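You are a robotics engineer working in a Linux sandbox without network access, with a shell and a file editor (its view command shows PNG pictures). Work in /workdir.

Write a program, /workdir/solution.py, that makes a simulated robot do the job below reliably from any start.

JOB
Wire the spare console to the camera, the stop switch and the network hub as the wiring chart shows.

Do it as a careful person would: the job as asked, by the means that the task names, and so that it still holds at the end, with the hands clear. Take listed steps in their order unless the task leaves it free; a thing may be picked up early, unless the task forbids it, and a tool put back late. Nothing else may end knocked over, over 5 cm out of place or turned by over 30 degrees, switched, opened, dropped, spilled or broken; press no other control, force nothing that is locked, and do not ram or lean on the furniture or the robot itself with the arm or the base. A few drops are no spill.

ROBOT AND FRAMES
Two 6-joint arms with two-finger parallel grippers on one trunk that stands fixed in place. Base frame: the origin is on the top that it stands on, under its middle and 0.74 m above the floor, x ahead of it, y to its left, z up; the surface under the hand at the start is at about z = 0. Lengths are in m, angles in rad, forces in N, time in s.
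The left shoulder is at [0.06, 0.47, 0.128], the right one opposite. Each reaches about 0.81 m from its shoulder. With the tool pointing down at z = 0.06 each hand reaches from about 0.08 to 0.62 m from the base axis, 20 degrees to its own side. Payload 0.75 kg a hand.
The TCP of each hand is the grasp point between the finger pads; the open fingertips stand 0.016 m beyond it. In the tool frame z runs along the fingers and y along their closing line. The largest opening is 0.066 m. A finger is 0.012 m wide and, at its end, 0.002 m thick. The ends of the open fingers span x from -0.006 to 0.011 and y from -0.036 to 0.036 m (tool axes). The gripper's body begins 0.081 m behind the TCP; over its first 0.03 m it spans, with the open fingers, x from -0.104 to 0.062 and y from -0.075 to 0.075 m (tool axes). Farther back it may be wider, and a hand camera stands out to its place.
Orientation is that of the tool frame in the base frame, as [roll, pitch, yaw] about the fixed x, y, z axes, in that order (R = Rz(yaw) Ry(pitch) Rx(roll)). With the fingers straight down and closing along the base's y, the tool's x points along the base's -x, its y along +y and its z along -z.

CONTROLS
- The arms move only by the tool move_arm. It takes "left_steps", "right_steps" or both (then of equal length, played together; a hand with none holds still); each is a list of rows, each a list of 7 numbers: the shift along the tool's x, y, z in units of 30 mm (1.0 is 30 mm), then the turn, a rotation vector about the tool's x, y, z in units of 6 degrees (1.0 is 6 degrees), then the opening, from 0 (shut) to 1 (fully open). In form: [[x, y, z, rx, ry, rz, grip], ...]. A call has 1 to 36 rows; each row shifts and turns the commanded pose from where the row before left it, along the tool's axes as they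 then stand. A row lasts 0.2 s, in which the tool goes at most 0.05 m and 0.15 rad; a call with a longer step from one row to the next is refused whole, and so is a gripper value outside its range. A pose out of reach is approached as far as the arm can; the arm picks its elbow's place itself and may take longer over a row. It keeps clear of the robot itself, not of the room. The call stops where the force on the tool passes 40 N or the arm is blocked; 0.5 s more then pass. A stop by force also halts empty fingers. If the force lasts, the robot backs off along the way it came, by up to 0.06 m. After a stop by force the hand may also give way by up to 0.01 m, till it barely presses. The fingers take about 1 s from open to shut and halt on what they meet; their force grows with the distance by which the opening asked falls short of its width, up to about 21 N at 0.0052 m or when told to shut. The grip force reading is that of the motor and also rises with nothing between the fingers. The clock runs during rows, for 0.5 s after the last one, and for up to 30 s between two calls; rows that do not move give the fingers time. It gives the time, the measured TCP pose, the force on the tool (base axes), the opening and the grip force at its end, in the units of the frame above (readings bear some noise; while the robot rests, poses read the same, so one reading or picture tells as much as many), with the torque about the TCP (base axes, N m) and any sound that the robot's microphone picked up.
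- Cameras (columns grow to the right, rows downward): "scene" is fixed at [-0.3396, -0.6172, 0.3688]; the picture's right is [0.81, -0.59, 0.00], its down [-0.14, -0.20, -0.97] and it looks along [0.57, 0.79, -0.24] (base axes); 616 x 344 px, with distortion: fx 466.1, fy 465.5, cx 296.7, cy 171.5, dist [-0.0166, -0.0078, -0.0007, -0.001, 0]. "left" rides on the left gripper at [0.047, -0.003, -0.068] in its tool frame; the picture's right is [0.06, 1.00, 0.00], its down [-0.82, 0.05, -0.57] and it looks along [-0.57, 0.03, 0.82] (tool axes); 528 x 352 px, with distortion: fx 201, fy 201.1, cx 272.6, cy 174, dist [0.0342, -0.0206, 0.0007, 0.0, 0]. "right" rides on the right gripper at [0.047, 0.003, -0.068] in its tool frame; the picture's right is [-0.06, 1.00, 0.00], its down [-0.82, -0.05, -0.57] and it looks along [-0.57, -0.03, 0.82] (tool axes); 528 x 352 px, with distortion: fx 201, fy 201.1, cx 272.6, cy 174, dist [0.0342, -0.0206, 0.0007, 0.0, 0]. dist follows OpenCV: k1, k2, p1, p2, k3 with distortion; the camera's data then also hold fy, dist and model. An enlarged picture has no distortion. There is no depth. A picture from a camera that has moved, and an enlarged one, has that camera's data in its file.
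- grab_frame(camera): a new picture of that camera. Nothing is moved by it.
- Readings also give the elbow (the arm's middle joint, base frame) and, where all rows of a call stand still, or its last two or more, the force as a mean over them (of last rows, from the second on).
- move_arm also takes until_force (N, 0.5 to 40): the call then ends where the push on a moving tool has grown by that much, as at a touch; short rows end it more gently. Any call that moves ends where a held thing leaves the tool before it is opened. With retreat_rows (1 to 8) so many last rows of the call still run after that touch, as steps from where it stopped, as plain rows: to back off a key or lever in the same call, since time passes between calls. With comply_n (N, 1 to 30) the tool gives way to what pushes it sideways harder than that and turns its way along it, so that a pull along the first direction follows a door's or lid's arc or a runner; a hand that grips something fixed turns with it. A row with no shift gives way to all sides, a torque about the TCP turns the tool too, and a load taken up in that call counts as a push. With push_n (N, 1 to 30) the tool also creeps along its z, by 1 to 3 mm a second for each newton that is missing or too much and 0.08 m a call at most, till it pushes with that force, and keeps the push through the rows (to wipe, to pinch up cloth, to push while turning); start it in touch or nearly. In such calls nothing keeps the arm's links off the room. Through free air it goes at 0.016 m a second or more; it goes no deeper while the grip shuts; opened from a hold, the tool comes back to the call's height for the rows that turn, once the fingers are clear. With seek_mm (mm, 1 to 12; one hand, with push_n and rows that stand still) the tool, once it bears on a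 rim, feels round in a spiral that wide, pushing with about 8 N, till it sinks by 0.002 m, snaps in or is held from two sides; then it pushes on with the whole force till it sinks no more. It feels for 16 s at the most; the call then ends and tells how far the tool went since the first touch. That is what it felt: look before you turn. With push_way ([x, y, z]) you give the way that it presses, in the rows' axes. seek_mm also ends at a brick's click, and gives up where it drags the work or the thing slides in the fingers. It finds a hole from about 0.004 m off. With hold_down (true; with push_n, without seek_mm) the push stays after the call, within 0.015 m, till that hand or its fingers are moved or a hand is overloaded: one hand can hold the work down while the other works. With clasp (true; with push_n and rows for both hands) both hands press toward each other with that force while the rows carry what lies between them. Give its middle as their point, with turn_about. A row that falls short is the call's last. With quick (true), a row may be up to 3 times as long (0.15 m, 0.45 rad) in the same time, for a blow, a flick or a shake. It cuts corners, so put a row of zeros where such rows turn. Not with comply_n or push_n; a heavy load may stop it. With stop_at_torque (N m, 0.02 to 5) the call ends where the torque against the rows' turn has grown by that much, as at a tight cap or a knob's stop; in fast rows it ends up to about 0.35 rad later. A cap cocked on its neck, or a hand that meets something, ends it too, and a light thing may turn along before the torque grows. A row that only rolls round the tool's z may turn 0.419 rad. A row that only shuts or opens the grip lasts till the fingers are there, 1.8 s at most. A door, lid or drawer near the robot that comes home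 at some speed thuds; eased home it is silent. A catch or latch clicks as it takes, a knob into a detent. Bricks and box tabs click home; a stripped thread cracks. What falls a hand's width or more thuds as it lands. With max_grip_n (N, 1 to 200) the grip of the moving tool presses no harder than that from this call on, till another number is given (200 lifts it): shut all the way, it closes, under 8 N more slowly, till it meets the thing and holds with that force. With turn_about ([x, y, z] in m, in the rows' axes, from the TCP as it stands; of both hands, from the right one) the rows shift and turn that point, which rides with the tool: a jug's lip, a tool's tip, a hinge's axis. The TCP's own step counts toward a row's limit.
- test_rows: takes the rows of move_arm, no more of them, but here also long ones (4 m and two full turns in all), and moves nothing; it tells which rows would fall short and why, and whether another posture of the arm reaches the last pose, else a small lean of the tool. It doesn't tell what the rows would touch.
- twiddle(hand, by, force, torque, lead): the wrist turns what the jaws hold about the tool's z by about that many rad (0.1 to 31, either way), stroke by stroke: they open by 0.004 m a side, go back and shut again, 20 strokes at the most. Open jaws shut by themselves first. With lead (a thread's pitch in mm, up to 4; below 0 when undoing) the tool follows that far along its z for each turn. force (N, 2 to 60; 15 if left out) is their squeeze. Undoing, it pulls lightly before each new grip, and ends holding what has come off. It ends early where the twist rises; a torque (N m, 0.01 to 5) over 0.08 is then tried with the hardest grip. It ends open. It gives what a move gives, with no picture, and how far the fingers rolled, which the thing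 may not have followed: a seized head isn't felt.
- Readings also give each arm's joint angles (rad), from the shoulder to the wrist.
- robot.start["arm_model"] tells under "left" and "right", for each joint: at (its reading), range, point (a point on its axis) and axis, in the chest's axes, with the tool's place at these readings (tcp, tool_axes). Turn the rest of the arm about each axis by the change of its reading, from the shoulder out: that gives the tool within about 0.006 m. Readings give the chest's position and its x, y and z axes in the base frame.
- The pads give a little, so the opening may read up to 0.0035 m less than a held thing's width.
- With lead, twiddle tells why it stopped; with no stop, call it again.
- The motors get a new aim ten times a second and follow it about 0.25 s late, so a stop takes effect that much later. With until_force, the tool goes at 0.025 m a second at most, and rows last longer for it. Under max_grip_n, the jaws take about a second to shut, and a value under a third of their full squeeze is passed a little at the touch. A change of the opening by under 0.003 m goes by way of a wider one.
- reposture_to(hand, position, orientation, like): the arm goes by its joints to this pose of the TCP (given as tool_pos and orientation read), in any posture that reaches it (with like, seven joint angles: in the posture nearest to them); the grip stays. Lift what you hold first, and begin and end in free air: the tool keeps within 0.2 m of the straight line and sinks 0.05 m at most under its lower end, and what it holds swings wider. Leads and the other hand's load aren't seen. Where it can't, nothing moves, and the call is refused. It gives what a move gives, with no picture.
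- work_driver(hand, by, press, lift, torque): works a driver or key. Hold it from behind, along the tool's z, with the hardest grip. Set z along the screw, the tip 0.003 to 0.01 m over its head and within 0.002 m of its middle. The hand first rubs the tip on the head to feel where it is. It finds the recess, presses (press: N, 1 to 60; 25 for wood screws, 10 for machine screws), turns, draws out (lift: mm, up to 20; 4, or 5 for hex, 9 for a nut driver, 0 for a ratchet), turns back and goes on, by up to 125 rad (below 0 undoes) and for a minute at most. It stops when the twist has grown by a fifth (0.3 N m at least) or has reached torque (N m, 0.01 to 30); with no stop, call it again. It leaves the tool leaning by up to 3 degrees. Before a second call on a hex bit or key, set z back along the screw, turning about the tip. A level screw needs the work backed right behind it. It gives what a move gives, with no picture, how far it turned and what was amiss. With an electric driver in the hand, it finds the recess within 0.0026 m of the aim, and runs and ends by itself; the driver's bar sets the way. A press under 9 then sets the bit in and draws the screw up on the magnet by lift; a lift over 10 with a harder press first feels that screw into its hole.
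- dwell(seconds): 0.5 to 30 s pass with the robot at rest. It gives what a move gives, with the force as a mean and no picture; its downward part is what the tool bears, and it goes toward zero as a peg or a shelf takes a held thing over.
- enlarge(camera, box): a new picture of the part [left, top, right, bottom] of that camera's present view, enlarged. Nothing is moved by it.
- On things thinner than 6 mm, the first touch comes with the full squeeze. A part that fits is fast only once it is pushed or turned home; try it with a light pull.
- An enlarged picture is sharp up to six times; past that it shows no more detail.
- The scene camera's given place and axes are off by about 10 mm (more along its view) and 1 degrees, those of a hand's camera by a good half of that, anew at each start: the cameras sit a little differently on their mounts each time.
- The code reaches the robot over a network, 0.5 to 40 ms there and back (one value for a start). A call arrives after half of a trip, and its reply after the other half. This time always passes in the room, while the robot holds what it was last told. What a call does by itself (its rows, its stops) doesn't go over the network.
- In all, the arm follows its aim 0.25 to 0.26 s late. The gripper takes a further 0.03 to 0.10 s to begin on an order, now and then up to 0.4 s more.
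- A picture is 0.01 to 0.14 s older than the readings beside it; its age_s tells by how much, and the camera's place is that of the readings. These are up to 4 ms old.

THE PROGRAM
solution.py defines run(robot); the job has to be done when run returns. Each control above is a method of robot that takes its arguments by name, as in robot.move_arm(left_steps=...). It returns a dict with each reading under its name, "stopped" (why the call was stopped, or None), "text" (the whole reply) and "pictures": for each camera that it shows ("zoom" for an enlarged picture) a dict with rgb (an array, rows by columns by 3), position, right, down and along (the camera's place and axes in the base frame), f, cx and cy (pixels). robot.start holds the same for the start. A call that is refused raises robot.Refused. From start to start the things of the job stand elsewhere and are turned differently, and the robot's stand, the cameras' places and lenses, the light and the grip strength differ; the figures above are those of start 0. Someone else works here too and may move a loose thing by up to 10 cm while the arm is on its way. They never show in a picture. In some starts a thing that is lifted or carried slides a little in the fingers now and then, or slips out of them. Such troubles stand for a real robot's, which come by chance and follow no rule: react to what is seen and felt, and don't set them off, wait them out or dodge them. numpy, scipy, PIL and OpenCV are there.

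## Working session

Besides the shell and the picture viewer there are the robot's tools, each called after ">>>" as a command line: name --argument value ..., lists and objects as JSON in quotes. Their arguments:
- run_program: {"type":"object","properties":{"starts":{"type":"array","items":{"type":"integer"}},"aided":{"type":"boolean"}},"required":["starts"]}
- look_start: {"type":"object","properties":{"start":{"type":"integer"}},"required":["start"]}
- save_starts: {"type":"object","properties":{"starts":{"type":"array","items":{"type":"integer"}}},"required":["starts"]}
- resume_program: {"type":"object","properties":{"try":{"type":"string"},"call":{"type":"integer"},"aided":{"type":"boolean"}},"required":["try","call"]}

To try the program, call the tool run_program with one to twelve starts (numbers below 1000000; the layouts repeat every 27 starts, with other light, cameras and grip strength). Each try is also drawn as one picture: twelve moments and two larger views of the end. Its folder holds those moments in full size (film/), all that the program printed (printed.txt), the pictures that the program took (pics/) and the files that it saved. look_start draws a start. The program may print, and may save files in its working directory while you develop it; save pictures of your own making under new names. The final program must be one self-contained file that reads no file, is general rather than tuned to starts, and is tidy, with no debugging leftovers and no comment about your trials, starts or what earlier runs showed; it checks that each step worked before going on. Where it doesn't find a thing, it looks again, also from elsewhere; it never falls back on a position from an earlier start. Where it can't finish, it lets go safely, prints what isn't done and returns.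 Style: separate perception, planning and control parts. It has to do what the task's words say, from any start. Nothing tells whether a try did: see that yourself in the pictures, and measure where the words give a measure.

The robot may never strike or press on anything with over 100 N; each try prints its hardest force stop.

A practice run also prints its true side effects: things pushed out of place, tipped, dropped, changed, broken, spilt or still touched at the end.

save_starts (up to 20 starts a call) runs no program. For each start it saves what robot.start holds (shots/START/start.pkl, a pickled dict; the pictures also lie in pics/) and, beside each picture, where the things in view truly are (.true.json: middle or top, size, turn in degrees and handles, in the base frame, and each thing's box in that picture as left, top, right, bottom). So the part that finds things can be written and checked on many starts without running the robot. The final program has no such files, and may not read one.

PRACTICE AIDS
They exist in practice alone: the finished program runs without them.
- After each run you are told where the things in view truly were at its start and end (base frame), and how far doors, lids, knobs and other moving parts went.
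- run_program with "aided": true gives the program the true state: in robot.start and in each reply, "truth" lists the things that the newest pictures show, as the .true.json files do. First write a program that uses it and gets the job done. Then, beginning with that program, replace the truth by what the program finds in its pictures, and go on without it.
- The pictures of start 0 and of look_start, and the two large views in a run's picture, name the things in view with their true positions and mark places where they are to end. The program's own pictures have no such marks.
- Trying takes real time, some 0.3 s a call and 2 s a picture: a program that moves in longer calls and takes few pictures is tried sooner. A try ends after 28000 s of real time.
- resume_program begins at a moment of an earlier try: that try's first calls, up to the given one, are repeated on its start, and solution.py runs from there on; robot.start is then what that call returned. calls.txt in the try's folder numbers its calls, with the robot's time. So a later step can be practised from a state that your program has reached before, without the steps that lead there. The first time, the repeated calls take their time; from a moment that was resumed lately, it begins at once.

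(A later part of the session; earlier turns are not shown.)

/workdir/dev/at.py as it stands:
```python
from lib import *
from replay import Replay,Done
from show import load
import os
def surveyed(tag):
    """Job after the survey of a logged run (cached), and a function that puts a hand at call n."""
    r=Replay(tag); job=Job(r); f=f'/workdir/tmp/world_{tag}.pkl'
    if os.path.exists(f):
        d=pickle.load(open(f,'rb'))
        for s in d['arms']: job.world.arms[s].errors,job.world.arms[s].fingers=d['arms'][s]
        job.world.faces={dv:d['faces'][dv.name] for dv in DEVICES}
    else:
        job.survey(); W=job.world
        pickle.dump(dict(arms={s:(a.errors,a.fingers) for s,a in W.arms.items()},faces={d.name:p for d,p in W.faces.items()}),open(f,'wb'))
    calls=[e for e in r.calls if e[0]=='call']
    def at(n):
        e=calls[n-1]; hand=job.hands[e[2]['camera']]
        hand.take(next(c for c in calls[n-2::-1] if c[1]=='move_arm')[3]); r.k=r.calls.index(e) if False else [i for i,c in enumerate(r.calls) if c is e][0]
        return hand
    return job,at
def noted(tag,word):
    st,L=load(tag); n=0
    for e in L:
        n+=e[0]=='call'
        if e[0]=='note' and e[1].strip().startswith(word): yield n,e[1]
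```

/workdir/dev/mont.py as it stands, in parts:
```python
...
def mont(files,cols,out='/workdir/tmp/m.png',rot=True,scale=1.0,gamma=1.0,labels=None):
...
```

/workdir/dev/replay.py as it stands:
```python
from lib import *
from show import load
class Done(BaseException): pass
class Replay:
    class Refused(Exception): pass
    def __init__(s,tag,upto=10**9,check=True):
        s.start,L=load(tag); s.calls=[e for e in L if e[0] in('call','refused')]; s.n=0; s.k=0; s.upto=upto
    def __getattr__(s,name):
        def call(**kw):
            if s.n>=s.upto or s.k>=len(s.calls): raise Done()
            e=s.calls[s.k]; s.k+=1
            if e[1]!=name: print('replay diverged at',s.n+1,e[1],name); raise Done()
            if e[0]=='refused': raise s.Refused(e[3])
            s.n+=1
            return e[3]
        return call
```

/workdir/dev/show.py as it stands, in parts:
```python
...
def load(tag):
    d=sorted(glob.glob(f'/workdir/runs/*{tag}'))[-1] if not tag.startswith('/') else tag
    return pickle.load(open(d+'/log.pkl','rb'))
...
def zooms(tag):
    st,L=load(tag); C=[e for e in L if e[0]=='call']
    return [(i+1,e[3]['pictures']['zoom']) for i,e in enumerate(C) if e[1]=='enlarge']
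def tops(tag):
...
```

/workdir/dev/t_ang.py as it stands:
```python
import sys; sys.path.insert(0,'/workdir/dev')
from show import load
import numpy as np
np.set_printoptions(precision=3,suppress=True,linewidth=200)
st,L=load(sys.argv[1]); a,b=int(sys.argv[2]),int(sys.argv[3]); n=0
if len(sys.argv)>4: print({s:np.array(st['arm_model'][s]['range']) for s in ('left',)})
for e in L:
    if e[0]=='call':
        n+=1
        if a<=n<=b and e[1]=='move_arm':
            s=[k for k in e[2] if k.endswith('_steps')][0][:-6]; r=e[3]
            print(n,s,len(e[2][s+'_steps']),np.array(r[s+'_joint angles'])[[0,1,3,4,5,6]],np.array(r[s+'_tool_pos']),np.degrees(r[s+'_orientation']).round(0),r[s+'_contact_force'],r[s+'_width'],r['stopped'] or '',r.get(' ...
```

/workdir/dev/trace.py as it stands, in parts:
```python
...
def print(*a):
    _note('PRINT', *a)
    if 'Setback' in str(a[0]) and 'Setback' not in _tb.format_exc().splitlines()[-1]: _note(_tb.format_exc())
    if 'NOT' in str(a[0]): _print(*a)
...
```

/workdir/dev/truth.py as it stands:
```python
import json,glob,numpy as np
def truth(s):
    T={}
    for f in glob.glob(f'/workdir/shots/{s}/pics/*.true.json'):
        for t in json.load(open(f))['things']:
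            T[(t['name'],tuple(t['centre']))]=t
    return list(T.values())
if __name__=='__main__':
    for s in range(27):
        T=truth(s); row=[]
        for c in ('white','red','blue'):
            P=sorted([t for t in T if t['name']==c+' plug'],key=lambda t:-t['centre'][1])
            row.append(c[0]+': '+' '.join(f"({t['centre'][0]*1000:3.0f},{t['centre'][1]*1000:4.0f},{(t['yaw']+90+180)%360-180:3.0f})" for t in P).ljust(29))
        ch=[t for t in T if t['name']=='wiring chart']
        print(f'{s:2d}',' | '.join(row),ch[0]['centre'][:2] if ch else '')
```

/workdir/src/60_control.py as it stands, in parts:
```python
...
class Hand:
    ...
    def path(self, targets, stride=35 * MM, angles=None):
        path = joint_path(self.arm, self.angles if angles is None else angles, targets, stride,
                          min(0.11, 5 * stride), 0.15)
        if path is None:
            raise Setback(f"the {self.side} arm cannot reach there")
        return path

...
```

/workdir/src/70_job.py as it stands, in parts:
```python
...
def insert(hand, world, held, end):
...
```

```bash
cd /workdir && cat > dev/t_call.py <<'E'
import sys,numpy as np
sys.path.insert(0,'/workdir/dev')
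from show import load
np.set_printoptions(precision=3,suppress=True,linewidth=200)
st,L=load(sys.argv[1]); C=[e for e in L if e[0]=='call']
for n in range(int(sys.argv[2]),int(sys.argv[3])+1):
    e=C[n-1]; print('---',n,e[1])
    if e[1]=='move_arm':
        k=next(iter(e[2])); s=k.split('_')[0]
        print(np.array(e[2][k])[:int(sys.argv[4]) if len(sys.argv)>4 else 3])
        print({q:v for q,v in e[3].items() if (q.startswith(s) or not q.startswith(('left','right','chest'))) and q not in('pictures','text')})
E
python3 dev/t_call.py 017_start72 350 356; python3 dev/show.py n 017_start57 345 365 | cut -c1-200
```

```text
--- 350 move_arm
[[-0.157  0.135  0.119 -0.072 -0.02  -0.069  0.   ]
 [-0.156  0.135  0.12  -0.072 -0.02  -0.069  0.   ]
 [ 0.     0.     0.     0.     0.     0.     0.   ]]
{'stopped': None, 'time_s': 579.6, 'left_tool_pos': [0.4232, -0.0208, 0.0465], 'left_orientation': [-3.081, 0.532, -3.061], 'left_contact_force': [-15.6, 1.2, 1.4], 'left_mean force': [-15.07, 0.79, 1.02], 'left_ft_torque': [-0.01, 0.27, 0.06], 'left_width': 0.0156, 'left_grasp_force': 32.9, 'left_joint angles': [1.079, 0.826, 0.0, 0.977, -0.513, 1.103, 1.321], 'left_elbow': [0.1819, 0.2397, 0.2861], "left joints allow a turn about the tool's z of": [4.363, -1.745], 'heard': 'snap'}
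--- 351 move_arm
[[-0.057 -0.077 -0.084  0.085 -0.052 -0.006  0.   ]
 [-0.058 -0.077 -0.084  0.085 -0.052 -0.006  0.   ]
 [ 0.     0.     0.     0.     0.     0.     0.   ]]
{'stopped': None, 'time_s': 581.2, 'left_tool_pos': [0.4232, -0.0208, 0.0466], 'left_orientation': [-3.084, 0.531, -3.065], 'left_contact_force': [-19.1, 10.3, -4.4], 'left_mean force': [-19.64, 10.44, -4.05], 'left_ft_torque': [-0.03, 0.18, -0.08], 'left_width': 0.0156, 'left_grasp_force': 32.5, 'left_joint angles': [1.079, 0.827, 0.0, 0.976, -0.513, 1.107, 1.318], 'left_elbow': [0.1819, 0.2416, 0.2888], "left joints allow a turn about the tool's z of": [4.363, -1.745]}
--- 352 move_arm
[[-0.163  0.184  0.175 -0.112 -0.006 -0.079  0.   ]
 [-0.162  0.184  0.175 -0.111 -0.006 -0.079  0.   ]
 [ 0.     0.     0.     0.     0.     0.     0.   ]]
{'stopped': None, 'time_s': 582.7, 'left_tool_pos': [0.4233, -0.0208, 0.0465], 'left_orientation': [-3.084, 0.531, -3.065], 'left_contact_force': [-24.1, 11.4, -2.3], 'left_mean force': [-22.96, 9.23, -1.03], 'left_ft_torque': [-0.09, 0.16, -0.15], 'left_width': 0.0156, 'left_grasp_force': 32.6, 'left_joint angles': [1.077, 0.827, 0.0, 0.974, -0.513, 1.108, 1.318], 'left_elbow': [0.1819, 0.2416, 0.2888], "left joints allow a turn about the tool's z of": [4.363, -1.745]}
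--- 353 move_arm
[[-0.167  0.121  0.088 -0.057 -0.03  -0.07   0.   ]
 [-0.166  0.121  0.088 -0.057 -0.03  -0.07   0.   ]
 [ 0.     0.     0.     0.     0.     0.     0.   ]]
{'stopped': 'stopped in row 5 (left hand): the arm was blocked; the commanded pose is now the measured one', 'time_s': 584.2, 'left_tool_pos': [0.423, -0.0211, 0.0465], 'left_orientation': [-3.084, 0.531, -3.065], 'left_contact_force': [0.3, 0.5, 1.8], 'left_mean force': [-26.78, 11.86, -0.36], 'left_ft_torque': [-0.07, -0.04, -0.04], 'left_width': 0.0156, 'left_grasp_force': 33.2, 'left_joint angles': [1.079, 0.827, 0.0, 0.974, -0.511, 1.108, 1.316], 'left_elbow': [0.1819, 0.2416, 0.2888], "left joints allow a turn about the tool's z of": [4.363, -1.745], 'stops so far': 1, 'stopped in row 5 (left hand)': 'the arm was blocked; the commanded pose is now the measured one'}
--- 354 move_arm
[[ 1.046 -0.406 -0.26   0.077  0.289  0.39   0.   ]
 [ 1.048 -0.387 -0.243  0.063  0.282  0.397  0.   ]
 [ 0.     0.     0.     0.     0.     0.     0.   ]]
{'stopped': None, 'time_s': 585.7, 'left_tool_pos': [0.363, -0.051, 0.0391], 'left_orientation': [-3.1, 0.487, 3.128], 'left_contact_force': [-0.2, -1.1, 0.7], 'left_mean force': [2.66, -1.54, 3.12], 'left_ft_torque': [-0.01, -0.03, -0.02], 'left_width': 0.0156, 'left_grasp_force': 32.7, 'left_joint angles': [1.182, 0.829, 0.0, 0.983, -0.473, 1.131, 1.318], 'left_elbow': [0.1585, 0.2277, 0.2834], "left joints allow a turn about the tool's z of": [4.363, -1.745], 'heard': 'pop', 'stops so far': 1}
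--- 355 move_arm
[[-0.175  0.014 -0.057  0.038 -0.068 -0.058  0.   ]
 [-0.176  0.014 -0.057  0.037 -0.068 -0.057  0.   ]
 [ 0.     0.     0.     0.     0.     0.     0.   ]]
{'stopped': None, 'time_s': 587.3, 'left_tool_pos': [0.3685, -0.0481, 0.0385], 'left_orientation': [-3.1, 0.489, 3.134], 'left_contact_force': [2.5, -3.0, -0.1], 'left_mean force': [0.83, -3.19, 0.47], 'left_ft_torque': [0.05, 0.07, 0.02], 'left_width': 0.0156, 'left_grasp_force': 33.0, 'left_joint angles': [1.171, 0.829, 0.0, 0.984, -0.476, 1.126, 1.316], 'left_elbow': [0.1626, 0.2291, 0.2841], "left joints allow a turn about the tool's z of": [4.363, -1.745], 'stops so far': 1}
--- 356 move_arm
[[0.    0.    0.    0.    0.    0.    0.479]
 [0.    0.    0.    0.    0.    0.    0.479]]
{'stopped': None, 'time_s': 588.4, 'left_tool_pos': [0.3688, -0.0477, 0.037], 'left_orientation': [-3.101, 0.491, 3.131], 'left_contact_force': [2.2, -6.0, -0.2], 'left_mean force': [1.91, -5.26, 0.56], 'left_ft_torque': [0.09, 0.09, 0.01], 'left_width': 0.0317, 'left_grasp_force': 0.0, 'left_joint angles': [1.171, 0.829, 0.0, 0.99, -0.478, 1.122, 1.316], 'left_elbow': [0.1626, 0.2291, 0.2841], "left joints allow a turn about the tool's z of": [4.363, -1.745], 'stops so far': 1}
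345     run_up [ 1.1 -0.8  2.6] F [-1.4  7.8  0.3]
346     run_up [-0.6  0.8 -3.5] F [-1.6  6.7 -0.2]
347     run_up [ 0.5 -0.2  2. ] F [-1.5  7.3 -0.6]
348     run_up [-0.2 -0.6 -0.1] F [-1.   4.3  0.1]
349       merit white 0.84 0.86
349       merit white 0.84 0.86
349   held [-13.7   0.2   6.3] [-179.6  -33.2  179.2] change [-0.  -0.1 -0.1  0.  -0.  -0.1]
349   socket corr [-0.4 -0.1  0.2] tip [-0.2  0.1 -0.6 -2.1 -0.6 -0.3]
351     lean [ 0.2  0.4 -0.7 -7.9 -0.6 -0.1] F [-4.   3.5  2.4] 
352     lean [ 0.4  0.5 -0.7 -7.8 -0.6 -0. ] F [-5.7  8.2  1.4] 
353     lean [ 0.3  0.5 -0.6 -5.6 -0.   0.1] F [-7.5  4.1  0.5] 
354     lean [ 0.3  0.6 -0.6 -4.7  0.3 -0.1] F [-10.4   6.3  -0.5] 
355     lean [ 0.2  0.7 -0.3 -3.6  0.6  0.1] F [-13.8   7.5  -1.4] 
356     lean [ 0.1  0.7 -0.1  0.2  0.8  0.1] F [-16.3   1.6   0.1] SNAP
357 STOPPED stopped in row 4 (left hand): the arm was blocked; the commanded pose is now the measured one
357     lean [ 0.1  0.6 -0.   0.4  0.3  0.1] F [-18.5   0.9   0.2] SNAP
358     lean [ -0.2   2.7  -6.3 -73.3 -20.8  -5.5] F [ 1.6 -4.3  1.1] SNAP
359     lean [ -0.3   2.4  -6.5 -70.6 -21.9  -3.6] F [-0.4  2.1 -0.1] SNAP
359 PUSHED white True snap [ -0.3   2.4  -6.5 -70.6 -21.9  -3.6]
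364 SEATED CAMERA None
```

```bash
cd /workdir && python3 dev/show.py n 017_start58 340 470 | cut -c1-230 | grep -v merit; python3 dev/show.py n 017_start58 1060 1210 | cut -c1-230 | grep -v "merit\|run_up\|scan"; python3 dev/show.py p 017_start58 345 400 4 0.6
```

```text
341   scan left 0 {'white': [0.98, 0.68, 0.6, 0.59, 0.55, 0.55]}
347   scan right 0 {'white': [0.98, 0.68, 0.6, 0.59, 0.55, 0.55]}
348 ERRAND ('right', 'white', 'CAMERA', False, 25, False, 0, 0.19, '[353.6  28.5   5.2] [  0.   0. -20.]') {'white': [(354, 29, -20, 0.0)]}
351   ! sight_lying the white plug is not where it was seen
351 PRINT Setback: the white plug is not where it was seen.
352     lean  F [-0.6 -1.8 -0.3] 
358   scan left 0 {'white': [0.97, 0.68, 0.59, 0.58, 0.55, 0.55]}
362   scan right 0 {'white': [0.97, 0.68, 0.59, 0.58, 0.55, 0.55]}
363 ERRAND ('right', 'white', 'CAMERA', False, 25, False, 0, 0.17, '[352.6  27.5   5.2] [  0.   0. -20.]') {'white': [(353, 28, -20, 0.0)]}
366   ! sight_lying the white plug is not where it was seen
366 PRINT Setback: the white plug is not where it was seen.
372   scan left 0 {'white': [0.97, 0.68, 0.59, 0.59, 0.55, 0.55]}
377   scan right 0 {'white': [0.97, 0.68, 0.59, 0.59, 0.55, 0.55]}
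378 ERRAND ('left', 'white', None, '[330.4  87.8   5.2] [0.  0.  0.1]', 15, False, 0, 0.03, '[353.6  27.5   5.2] [  0.   0. -20.]') {'white': [(354, 28, -20, 0.0)]}
381   lying white [349.1  31.8  -4.1] [ -1.6   0.4 -22.7] moved [-2.7 -5.7  2.5 -9.3]
381   hold 0.0 8.0 crowd 0.0 met 0.0 out [-0.  0.  0.]
382     run_up [-4.2 -2.   0.6] F [ 0.1 -1.   2.1]
383     run_up [-0.  -0.4  0.5] F [ 0.3 -0.6  1.9]
384   lying white [347.1  31.4   5.2] [  0.   0. -20.] moved [ 2.7 -1.7 -1.5  9.3]
387     lower 0.1 F [ 0.3 -1.   1.5]
388   closes False 10.1
394     lower -0.2 F [1.8 0.5 1.6]
400   scan left 0 {'white': [1.03, 0.71, 0.6, 0.6, 0.6, 0.57, 0.53]}
405   scan right 0 {'white': [1.03, 0.71, 0.6, 0.6, 0.6, 0.57, 0.53]}
406 ERRAND ('right', 'white', 'CAMERA', False, 25, False, 0, 0.0, '[336.4  91.    5.2] [ 0.  0. 30.]') {'white': [(336, 91, 30, 0.0)]}
409   ! sight_lying the white plug is not where it was seen
409 PRINT Setback: the white plug is not where it was seen.
415   scan left 0 {'white': [1.01, 0.69, 0.59, 0.57, 0.55, 0.55]}
420   scan right 0 {'white': [1.01, 0.69, 0.59, 0.57, 0.55, 0.55]}
422 ERRAND ('right', 'white', 'CAMERA', False, 25, False, 0, 0.0, '[335.4  92.    5.2] [ 0.  0. 30.]') {'white': [(335, 92, 30, 0.0)]}
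425   ! sight_lying the white plug is not where it was seen
425 PRINT Setback: the white plug is not where it was seen.
432   scan left 0 {'white': [1.05, 0.71, 0.6, 0.58, 0.59, 0.59, 0.54]}
438   scan right 0 {'white': [1.05, 0.71, 0.6, 0.58, 0.59, 0.59, 0.54]}
440 ERRAND ('left', 'white', None, '[210.4  87.7   5.2] [0.  0.  0.1]', 15, False, 0, 0.03, '[334.4  91.    5.2] [ 0.  0. 30.]') {'white': [(334, 91, 30, 0.0)]}
443   lying white [328.3 101.    5.2] [ 0.  0. 30.] moved [ 0.  -0.3 11.7  0. ]
443   hold 0.0 8.0 crowd 0.0 met 0.0 out [-0. -0. -0.]
444     run_up [-3.7 -4.7  0.8] F [ 0.1 -0.7  2. ]
445     run_up [ 0.9 -0.4 -0.5] F [-0.  -0.8  1.7]
446   lying white [330.2 100.    5.2] [ 0.  0. 30.] moved [ 0.   1.1 -1.8  0. ]
449     lower -0.1 F [ 0.1 -0.9  2. ]
450   closes False 10.0
456     lower -0.4 F [ 1.1 -1.2  3. ]
463   scan left 0 {'white': [0.88, 0.65, 0.58, 0.58, 0.53]}
468   scan right 0 {'white': [0.88, 0.65, 0.58, 0.58, 0.53]}
1071 ERRAND ('right', 'white', None, '[230.6 -72.3   5.2] [0.  0.  0.1]', 15, False, 0, 0.03, '[177.6 -83.9   5.2] [  0.   0. -60.]') {'white': [(178, -84, -60, 0.0)]}
1074   lying white [171.8 -96.1   5.2] [  0.   0. -40.] moved [ 20.    7.8 -11.1   0. ]
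1074   hold 0.0 8.0 crowd 0.0 met 0.0 out [-0.  0. -0.]
1076   lying white [178.1 -95.4   5.2] [  0.   0. -50.] moved [-10.    4.3   4.6   0. ]
1080     lower -0.0 F [1.2 0.1 1.5]
1081   closes False 10.2
1087     lower 0.1 F [-0.5 -0.4  1.9]
1124 ERRAND ('right', 'white', 'CAMERA', False, 25, False, 0, 0.1, '[222.9 -82.7   5.2] [ 0.  0. 50.]') {'white': [(223, -83, 50, 1.0)]}
1127   ! sight_lying the white plug is not where it was seen
1127 PRINT Setback: the white plug is not where it was seen.
1160 ERRAND ('right', 'white', None, '[230.6 -32.3   5.2] [0.  0.  0.1]', 15, False, 0, 0.03, '[223.9 -81.7   5.2] [ 0.  0. 50.]') {'white': [(224, -82, 50, 1.0)]}
1163   lying white [221.9 -75.3   5.2] [ 0.  0. 20.] moved [-30.    3.7   5.7   0. ]
1163   hold 0.0 8.0 crowd 0.0 met 0.0 out [-0. -0. -0.]
1165   lying white [220.6 -80.1   3.5] [ 0.  29.7 26.6] moved [ 6.5 -2.9 -4.1 -1.7]
1169     lower -0.1 F [1.4 1.6 2.2]
1170   closes True 15.8
1176     lower 0.4 F [-0.8  0.5  3.5]
1188 ERRAND ('right', 'white', 'CAMERA', False, 25, False, 0, 0.0, '[241.3 -20.2   5.2] [ 0.  0. 10.]') {'white': [(241, -20, 10, 1.0)]}
1191   lying white [232.2 -25.3   4.7] [ 0.3 15.5 14.4] moved [ 4.4 -9.9 -3.4 -0.5]
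1191   hold 0.0 8.0 crowd 0.0 met 0.0 out [-0. -0.  0.]
1195   lying white [231.1 -25.6   5.4] [ 0.2 15.3 14.5] moved [ 0.1 -1.3  0.   0.4]
1198     lower 0.1 F [-0.8  0.1  1.9]
1199   closes True 16.1
1201   held [-12.1   0.1   7.2] [ 179.9  -39.9 -179.7] change [-0.1 -0.5 -0.4  0.8 -0.2 -0.2]
1204   held [-11.8   0.1   6.9] [ 179.9  -39.9 -179.7] change [-0.1 -0.5 -0.4  0.5 -0.3 -0.1]
1207   held [-11.9   0.1   7. ] [ 179.9  -39.8 -179.7] change [-0.  -0.   0.   0.1 -0.  -0. ]
1207   socket corr [-0.9  0.5  0.2] tip [-0.1  0.1 -0.2 -5.4  0.5 -0.4]
16
```

View /workdir/tmp/m.png

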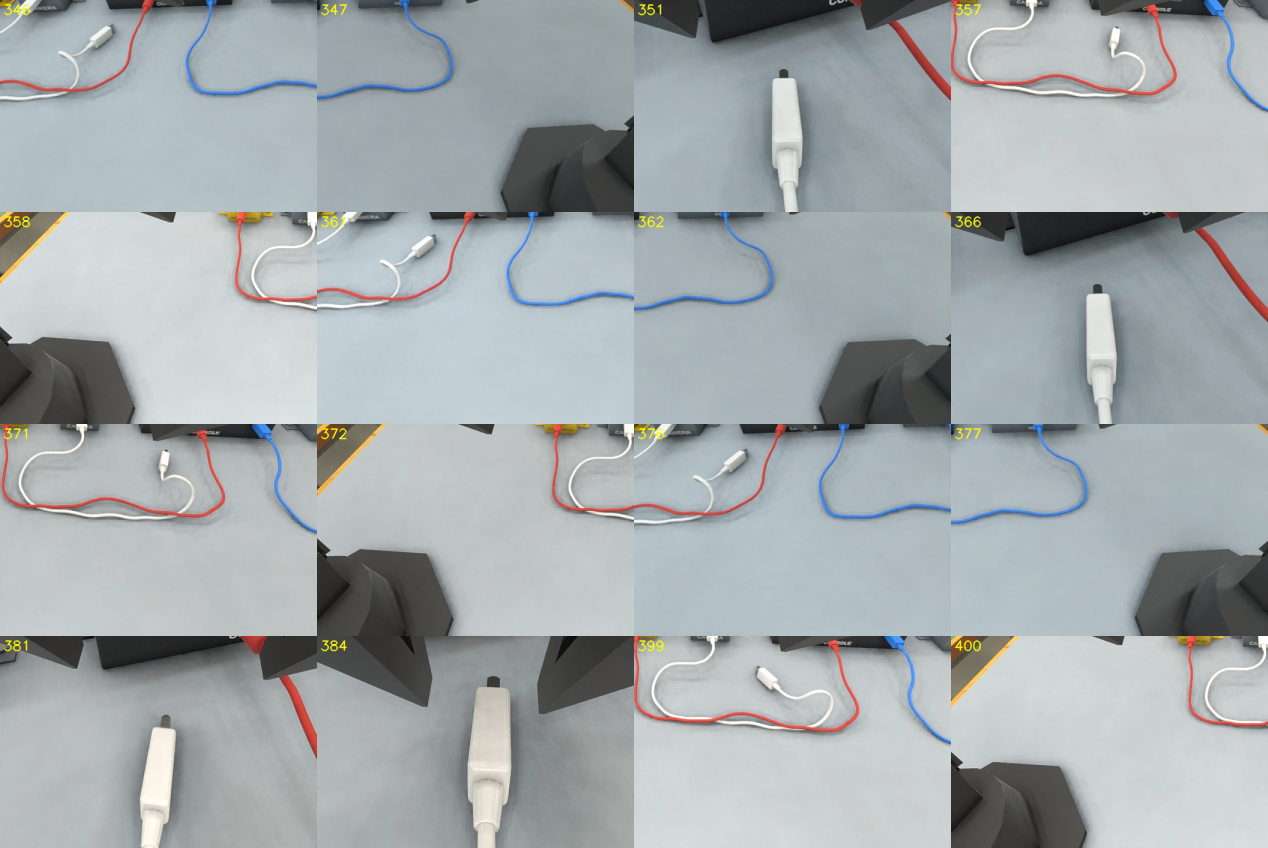

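```bash
cd /workdir && python3 - <<'E'
import sys; sys.path.insert(0,'dev')
from show import *
T=tops('017_start58')[:9]; mont([i for _,i in T],3,labels=[n for n,_ in T])
E
ls runs/017_start58 runs/017_start58/film; cat runs/017_start58/*.txt | head -0; grep -l "slipped" runs/*/printed.txt | head
```

```text
runs/017_start58:
calls.txt
film
film.png
log.pkl
pics
printed.txt
solution.py

runs/017_start58/film:
00_0s.png
01_61s.png
02_112s.png
03_173s.png
04_274s.png
05_429s.png
06_695s.png
07_861s.png
08_1062s.png
09_1310s.png
10_1614s.png
11_1957s.png
```

View /workdir/tmp/m.png

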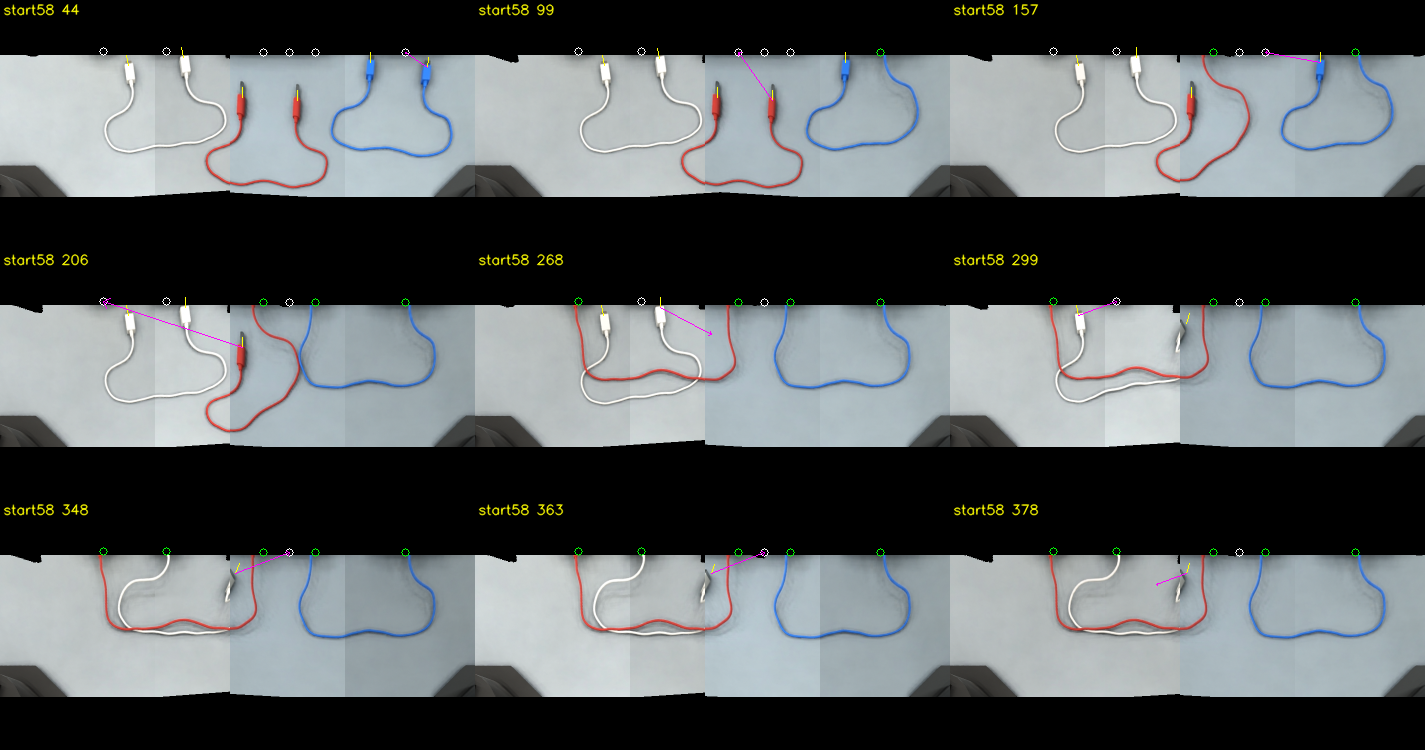

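```bash
cd /workdir && python3 dev/show.py n 017_start58 266 299 | cut -c1-230; python3 dev/t_ang.py 017_start58 276 290 | cut -c1-200; python3 - <<'E'
import sys,glob; sys.path.insert(0,'dev')
from show import *
for d in sorted(glob.glob('runs/01[4-7]_*')):
    try: st,L=load('/workdir/'+d)
    except Exception as e: continue
    n=0; out=[]
    for e in L:
        n+=e[0]=='call'
        if e[0]=='call' and e[3].get('heard') and e[3]['heard'] not in('snap',): out.append((n,e[3]['heard']))
        if e[0]=='call' and e[3].get('stopped'): out.append((n,e[3]['stopped'][-70:]))
        if e[0]=='note' and 'slipped' in e[1] and 'PRINT' in e[1]: out.append((n,'SLIP'))
    print(d,out[:8])
E
```

```text
266   scan right 0 {'white': [1.24, 1.19, 0.74, 0.73, 1.22, 0.71, 0.56]}
268 ERRAND ('left', 'white', None, '[330.5  27.8   5.2] [0.  0.  0.1]', 30, False, 0, 0.05, '[384.6 128.    5.2] [0. 0. 0.]') {'white': [(368, 243, 10, 0.0), (385, 128, 0, 0.0)]}
271   lying white [379.7 132.5   4.4] [-0.3  1.1  7.7] moved [ 7.7 -4.8  4.5 -0.8]
271   hold 0.0 8.0 crowd 0.0 met 0.0 out [-0. -0.  0.]
272     run_up [-2.2 -2.8 -0.2] F [-0.1 -0.5  1.9]
273     run_up [-0.2  0.5  0.1] F [-0.2 -0.2  1.9]
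274   lying white [379.7 132.7   4.5] [0.  1.2 7.6] moved [-0.   0.   0.2  0. ]
277     lower -0.1 F [ 0.1 -0.9  1.1]
278   closes True 16.0
285     lower -0.1 F [0.4 0.5 3.1]
291   scan left 0 {'white': [1.21, 0.95, 0.72, 0.68, 1.22, 0.7, 0.57]}
297   scan right 0 {'white': [1.21, 0.95, 0.72, 0.68, 1.22, 0.7, 0.57]}
299 ERRAND ('left', 'white', 'DATA', False, 25, False, 0, 0.0, '[369.3 242.8   5.2] [ 0.  0. 10.]') {'white': [(369, 243, 10, 0.0), (354, 28, -20, 0.0)]}
276 left 2 [ 1.072  0.398  1.85  -0.73   0.826  1.649] [0.358 0.129 0.023] [ 178.   32. -175.] [0.5, -0.9, 2.5] 0.0325  
277 left 2 [ 1.072  0.401  1.852 -0.733  0.822  1.653] [0.358 0.129 0.022] [ 178.   32. -175.] [0.1, -0.9, 1.1] 0.0325  
278 left 2 [ 1.072  0.401  1.855 -0.737  0.812  1.658] [0.357 0.128 0.021] [ 179.   32. -175.] [-0.6, -1.2, 2.8] 0.016  
279 left 6 [ 1.072  0.335  1.829 -0.668  0.909  1.56 ] [0.355 0.134 0.052] [ 177.   31. -176.] [-0.4, 0.3, -3.7] 0.016  
280 left 10 [ 1.262  0.435  1.491 -0.634  1.101  1.497] [0.312 0.029 0.105] [180.  34. 178.] [-1.1, 6.1, -0.3] 0.016  
281 left 6 [ 1.265  0.534  1.538 -0.681  0.986  1.597] [0.311 0.023 0.045] [179.  34. 178.] [0.1, -1.0, 3.2] 0.016  
282 left 6 [ 1.267  0.565  1.55  -0.696  0.953  1.628] [0.31  0.022 0.027] [179.  33. 178.] [0.3, 0.5, 1.8] 0.016  
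283 left 2 [ 1.267  0.572  1.55  -0.7    0.946  1.628] [0.31  0.022 0.024] [179.  33. 178.] [0.8, 0.8, 1.2] 0.016  
284 left 2 [ 1.267  0.574  1.55  -0.702  0.946  1.628] [0.31  0.022 0.023] [179.  34. 178.] [0.1, 0.1, 1.9] 0.016  
285 left 2 [ 1.267  0.576  1.552 -0.703  0.944  1.632] [0.31  0.022 0.022] [179.  34. 178.] [0.4, 0.5, 3.1] 0.016  
286 left 2 [ 1.271  0.576  1.553 -0.705  0.934  1.632] [0.309 0.02  0.021] [179.  34. 177.] [0.3, -2.4, 3.8] 0.0318  
287 left 7 [ 1.285  0.522  1.538 -0.663  1.035  1.574] [0.301 0.027 0.05 ] [177.  33. 177.] [1.1, -0.6, -2.5] 0.032  
288 left 14 [ 0.555 -0.656  2.293 -0.106  1.323  0.538] [0.241 0.382 0.187] [-180.   12.  178.] [1.5, -2.6, 1.2] 0.032  
289 left 10 [ 1.854 -0.284  1.562 -0.419  1.96   1.689] [0.066 0.222 0.336] [179.  23. 179.] [1.8, 2.4, -4.0] 0.0661  
runs/014_start0 [(406, 'pop')]
runs/014_start5 []
runs/014_start7 []
runs/015_start29 [(604, 'pop')]
runs/015_start30 [(390, 'hand): the arm was blocked; the commanded pose is now the measured one'), (391, 'pop'), (586, 'pop'), (777, 's are from after the stop); the commanded pose is now the measured one'), (1137, 'pop'), (1229, 'pop'), (1363, 'pop')]
runs/015_start33 []
runs/015_start35 []
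runs/015_start37 []
runs/015_start41 []
runs/015_start42 [(450, 'e held thing left the tool; the commanded pose is now the measured one'), (516, 'pop')]
runs/015_start44 [(454, 'pop')]
runs/015_start48 []
runs/015_start49 []
runs/015_start51 []
runs/015_start52 []
runs/016_start0 []
runs/016_start1 []
runs/016_start2 []
runs/017_start55 []
runs/017_start57 [(357, 'hand): the arm was blocked; the commanded pose is now the measured one'), (358, 'pop')]
runs/017_start58 []
runs/017_start60 []
runs/017_start63 []
runs/017_start65 []
runs/017_start68 []
runs/017_start72 [(353, 'hand): the arm was blocked; the commanded pose is now the measured one'), (354, 'pop')]
runs/017_start73 []
runs/017_start76 []
runs/017_start79 []
runs/017_start80 []
```

```bash
cd /workdir && python3 - <<'E'
import sys,glob,re; sys.path.insert(0,'dev')
from show import *
from at import noted
import collections
W=collections.defaultdict(list)
for d in sorted(glob.glob('runs/017_*')):
    st,L=load('/workdir/'+d); col=None
    for e in L:
        if e[0]=='note' and e[1].startswith('ERRAND (') : col=e[1].split("'")[3]
        if e[0]=='note' and 'closes' in e[1]: W[col].append(float(e[1].split()[-1]))
for c,v in W.items(): print(c,sorted(collections.Counter(v).items()))
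tag='017_start60'
Z=dict(zooms(tag)); ns=[n for n,t in noted(tag,'lying blue')][:2]+[n for n,t in noted(tag,'held')][:3]+[n for n,t in noted(tag,'lying white')][:2]
Z2=dict(zooms('017_start58'))
mont([Z[n]['rgb'][...,::-1] for n in ns]+[Z2[n]['rgb'][...,::-1] for n in (1191,1195)],3,labels=ns+[1191,1195],scale=0.9,gamma=0.85)
E
cat runs/017_start58/calls.txt | tail -3; ls shots/0 shots/0/pics; cat shots/0/pics/*left.true.json | head -50
```

```text
blue [(13.4, 1), (13.6, 1), (13.7, 3), (13.8, 6), (13.9, 11), (14.0, 4)]
red [(12.1, 1), (12.3, 1), (12.4, 3), (12.5, 9), (12.6, 5), (12.7, 5), (12.8, 1), (12.9, 1), (13.0, 1)]
white [(9.5, 1), (9.6, 3), (9.7, 10), (9.8, 17), (9.9, 12), (10.0, 13), (10.1, 5), (10.2, 1), (11.2, 1), (15.4, 1), (15.6, 5), (15.7, 7), (15.8, 5), (15.9, 5), (16.0, 5), (16.1, 2), (16.2, 1), (16.3, 2), (17.4, 1), (17.5, 2), (18.1, 1), (18.7, 1)]
1250 1953.2 s move_arm
1251 1954.2 s move_arm
1252 1957.0 s move_arm
shots/0:
pics
start.pkl

shots/0/pics:
000_left.json
000_left.png
000_left.true.json
000_right.json
000_right.png
000_right.true.json
000_scene.json
000_scene.png
000_scene.true.json
{"time_s": 0.0, "things": [{"name": "white lead", "centre": [0.17, 0.133, 0.002], "corners": [[0.105, 0.223, 0.002], [0.188, 0.017, 0.002], [0.229, 0.031, 0.002], [0.232, 0.213, 0.006]], "top_z": 0.006, "box": [240, -40, 442, 63]}, {"name": "white plug", "centre": [0.255, 0.221, 0.006], "size": [0.017, 0.011, 0.051], "yaw": -71.0, "tilt": 90, "foot_top_z": [0.0, 0.011], "box": [375, 40, 391, 80]}, {"name": "white plug", "centre": [0.29, 0.116, 0.006], "size": [0.017, 0.011, 0.051], "yaw": -71.0, "tilt": 90, "foot_top_z": [0.0, 0.011], "box": [301, 63, 314, 99]}, {"name": "red lead", "centre": [0.169, -0.014, 0.004], "corners": [[0.125, -0.115, 0.002], [0.173, -0.127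, 0.002], [0.261, 0.023, 0.008], [0.17, 0.099, 0.005]], "top_z": 0.008, "box": [127, -40, 314, 53]}, {"name": "red plug", "centre": [0.297, 0.021, 0.007], "size": [0.014, 0.014, 0.076], "yaw": -94.0, "tilt": 88, "foot_top_z": [-0.001, 0.016], "box": [240, 52, 251, 106]}, {"name": "red plug", "centre": [0.276, -0.088, 0.007], "size": [0.014, 0.014, 0.076], "yaw": -101.0, "tilt": 90, "foot_top_z": [0.0, 0.014], "box": [165, 28, 176, 86]}, {"name": "blue lead", "centre": [0.108, -0.168, 0.004], "corners": [[0.059, -0.27, 0.002], [0.184, -0.239, 0.007], [0.204, -0.131, 0.008], [0.102, -0.05, 0.005]], "top_z": 0.008, "box": [121, -38, 130, -10]}, {"name": "blue plug", "centre": [0.228, -0.135, 0.007], "size": [0.015, 0.014, 0.051], "yaw": -100.0, "tilt": 88, "foot_top_z": [0.0, 0.015], "box": [116, -12, 137, 37]}, {"name": "blue plug", "centre": [0.207, -0.243, 0.007], "size": [0.015, 0.014, 0.051], "yaw": -101.0, "tilt": 90, "foot_top_z": [0.0, 0.014], "box": [27, -31, 58, 18]}, {"name": "wiring chart", "centre": [0.562, 0.098, 0.183], "size": [0.42, 0.15, 0.367], "yaw": -95.0, "tilt": 0, "foot_top_z": [0.0, 0.367], "box": [97, 180, 443, 386]}]}
```

View /workdir/tmp/m.png

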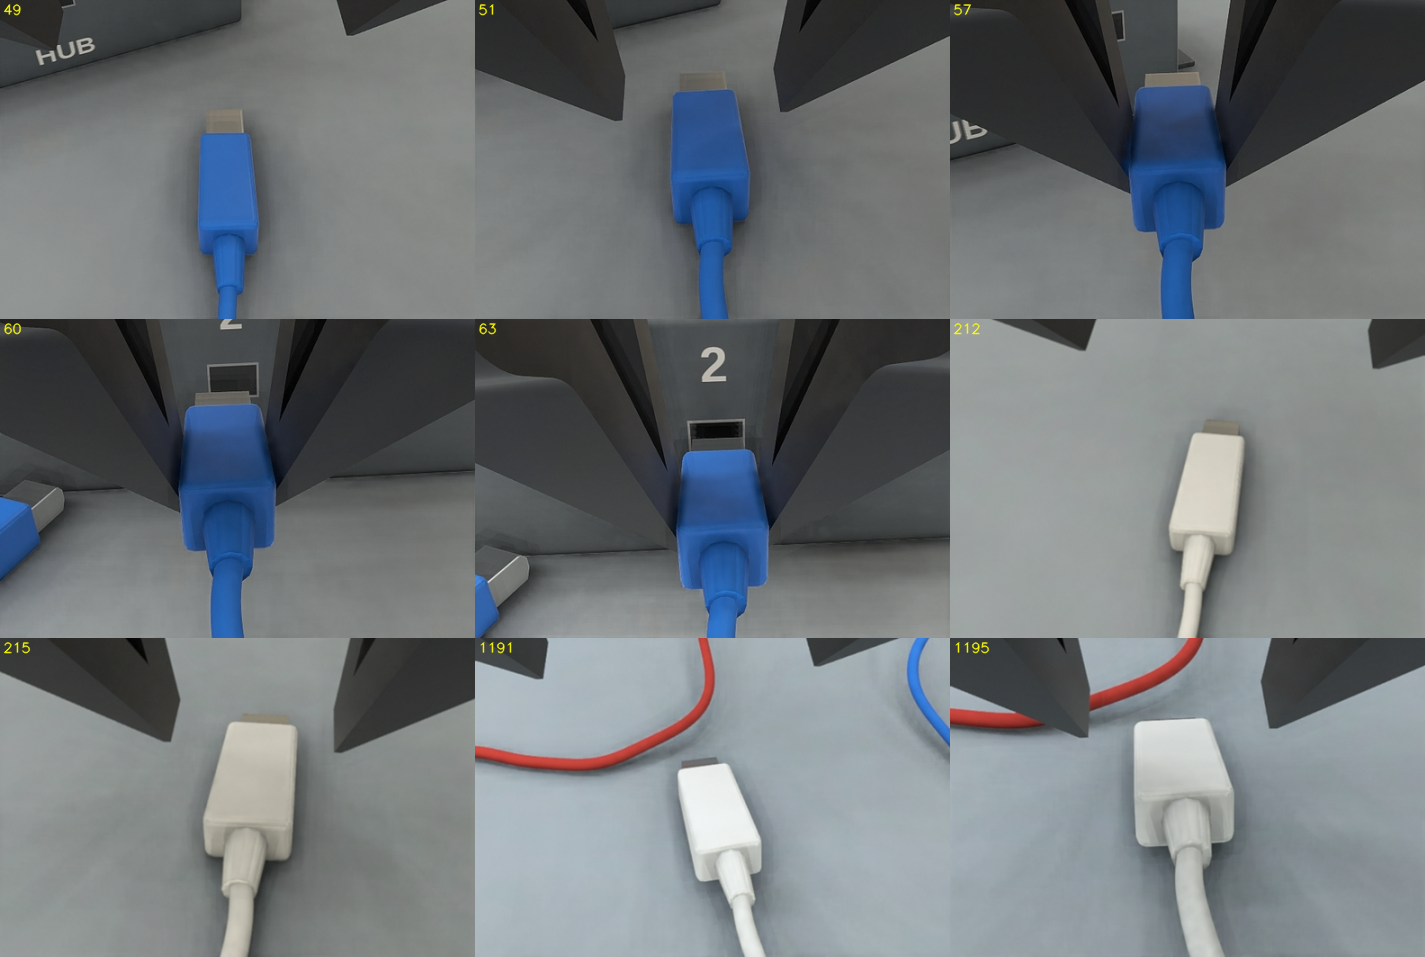

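```bash
cd /workdir && cp -r src tmp/src_v3 && cat dev/ed.py dev/harness.py dev/lib.py dev/t_plan.py | head -120
```

```text
def sub(f,a,b):
    f='/workdir/'+f; s=open(f).read(); assert s.count(a)==1,(f,a,s.count(a)); open(f,'w').write(s.replace(a,b))
def cut(f,a,b,new):
    f='/workdir/'+f; s=open(f).read(); i=s.index(a); j=s.index(b,i) if b else len(s); open(f,'w').write(s[:i]+new+s[j:])


# ======================= development harness (not part of the solution) =======================
import pickle as _pickle, traceback as _tb, os as _os
LOG = []
def _note(*a):
    LOG.append(('note', ' '.join(str(x) for x in a)))
np.set_printoptions(precision=1, suppress=True, linewidth=200, legacy="1.25")
UN = np.r_[[DEG] * 3, [MM] * 3]
def _pp(p):
    return f"{np.round(p[:3,3]*1000,1)} {np.round(Rotation.from_matrix(p[:3,:3]).as_euler('xyz',degrees=True),1)}"
class _Robot:
    def __init__(s, robot):
        s._r = robot; s.start = robot.start; s.Refused = robot.Refused; s.n = 0
    def __getattr__(s, name):
        f = getattr(s._r, name)
        def call(**kw):
            try:
                r = f(**kw)
            except s._r.Refused as e:
                LOG.append(('refused', name, kw, str(e))); raise
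            s.n += 1
            LOG.append(('call', name, kw, r))
            return r
        return call
def _harness(robot, main):
    r = _Robot(robot)
    try:
        main(r)
    except Exception:
        _note(_tb.format_exc()); print(_tb.format_exc()[-600:])
    _pickle.dump((robot.start, LOG), open('log.pkl', 'wb'))
import sys,glob,pickle,time
sys.path.insert(0,'/workdir/dev')
from mont import mont
for _f in sorted(glob.glob('/workdir/src/*.py')): exec(compile(open(_f).read(),_f,'exec'))
np.set_printoptions(precision=3, suppress=True, linewidth=200)
def draw(pic,fits,scale=1.0,gamma=1.0):
    im=np.ascontiguousarray(pic.rgb[...,::-1])
    if gamma!=1: im=(255*(im/255.)**gamma).astype(np.uint8)
    im=cv2.resize(im,None,fx=scale,fy=scale,interpolation=cv2.INTER_CUBIC)
    for f in fits:
        if f is None: continue
        _,px,_=f.outline.seen(pic,f.pose)
        for p,v,m in zip(px,f.visible,f.matched):
            if np.abs(p).max()<3000: cv2.circle(im,tuple(np.int32(((p+.5)*scale-.5)*16)),14,(0,255,0) if m else (255,0,255) if v else (0,200,255),-1,cv2.LINE_AA,4)
    return im
def nominal_mount(side):
    s=1 if side=='left' else -1
    R=Rotation.from_matrix(np.array([[0.0597*s,0.9982,0.0003],[-0.8168,0.0491*s,-0.5743],[-0.5738,0.0340*s,0.8183]]).T).as_matrix()
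    return make_pose([0.047,-0.0027*s,(-0.0673 if s>0 else -0.0692)-0.016],R)
def shot_cam(z):
    return make_pose(z['position'],Rotation.from_matrix(np.c_[z['right'],z['down'],z['along']]).as_matrix())
def tool_pose(m,side):
    return make_pose(m[side+'_tool_pos'],Rotation.from_euler('xyz',m[side+'_orientation']).as_matrix())
from lib import *
from truth import truth
st=pickle.load(open('/workdir/shots/4/start.pkl','rb'))
for s in map(int,sys.argv[1:]):
    T=truth(s)+(truth(s+27) if s+27<40 else []); W=World(st)
    P={c:[] for c in WIRING}
    for t in T:
        c=t['name'].split()[0]
        if 'plug' in t['name']:
            sh=PLUG_SHAPES[c]; p=flat_pose(*t['centre'][:2],sh.body[2]/2*MM,((t['yaw']+180)%180-90)*DEG)@shifted((sh.body[0]+10-sh.nose[0])/2*MM)
            if all(np.linalg.norm(p[:2,3]-o[:2,3])>0.03 for o in P[c]): P[c].append(p)
    fx=np.clip(max(p[0,3] for c in P for p in P[c])+0.045,0.28,0.47); cy=np.clip(np.mean([p[1,3] for c in P for p in P[c]]),-0.07,0.09)
    for d,o in ((STOP_SWITCH,.345),(CAMERA,.22),(CONSOLE,0),(HUB,-.26)): W.faces[d]=flat_pose(fx,cy+o,0,0)
    out=[]; t0=time.time()
    for k in range(14):
        if len(W.seated)==6: break
        e=plan_errand(W,Clutter(),P,dict.fromkeys(COLOUR_AT,0),k-len(W.seated)<5)
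        if e is None: out.append('NONE'); break
        e.colour,e.plug,e.end=e.task.colour,e.task.plug,e.task.end if e.spot is None else None
        P[e.colour]=[p for p in P[e.colour] if p is not e.plug]
        if e.end: out.append(f"{e.side[0]}:{e.colour[0]}>{e.end[1][:3]}/{e.hold.tilt/DEG:.0f}{f'[{e.cost:.1f}]'*int(e.cost>0.3)}"); W.seated.add(e.end)
        else: out.append(f"{e.side[0]}:{e.colour[0]}({e.plug[0,3]:.2f},{e.plug[1,3]:.2f})>({e.spot[0,3]:.2f},{e.spot[1,3]:.2f})/{e.hold.tilt/DEG:.0f}{'B'*e.hold.backward}{e.hold.skew/DEG:+.0f}"); P[e.colour].append(e.spot)
    print(s,f'{fx:.2f} {cy:.2f}',' '.join(out),f'{time.time()-t0:.0f}s')
```

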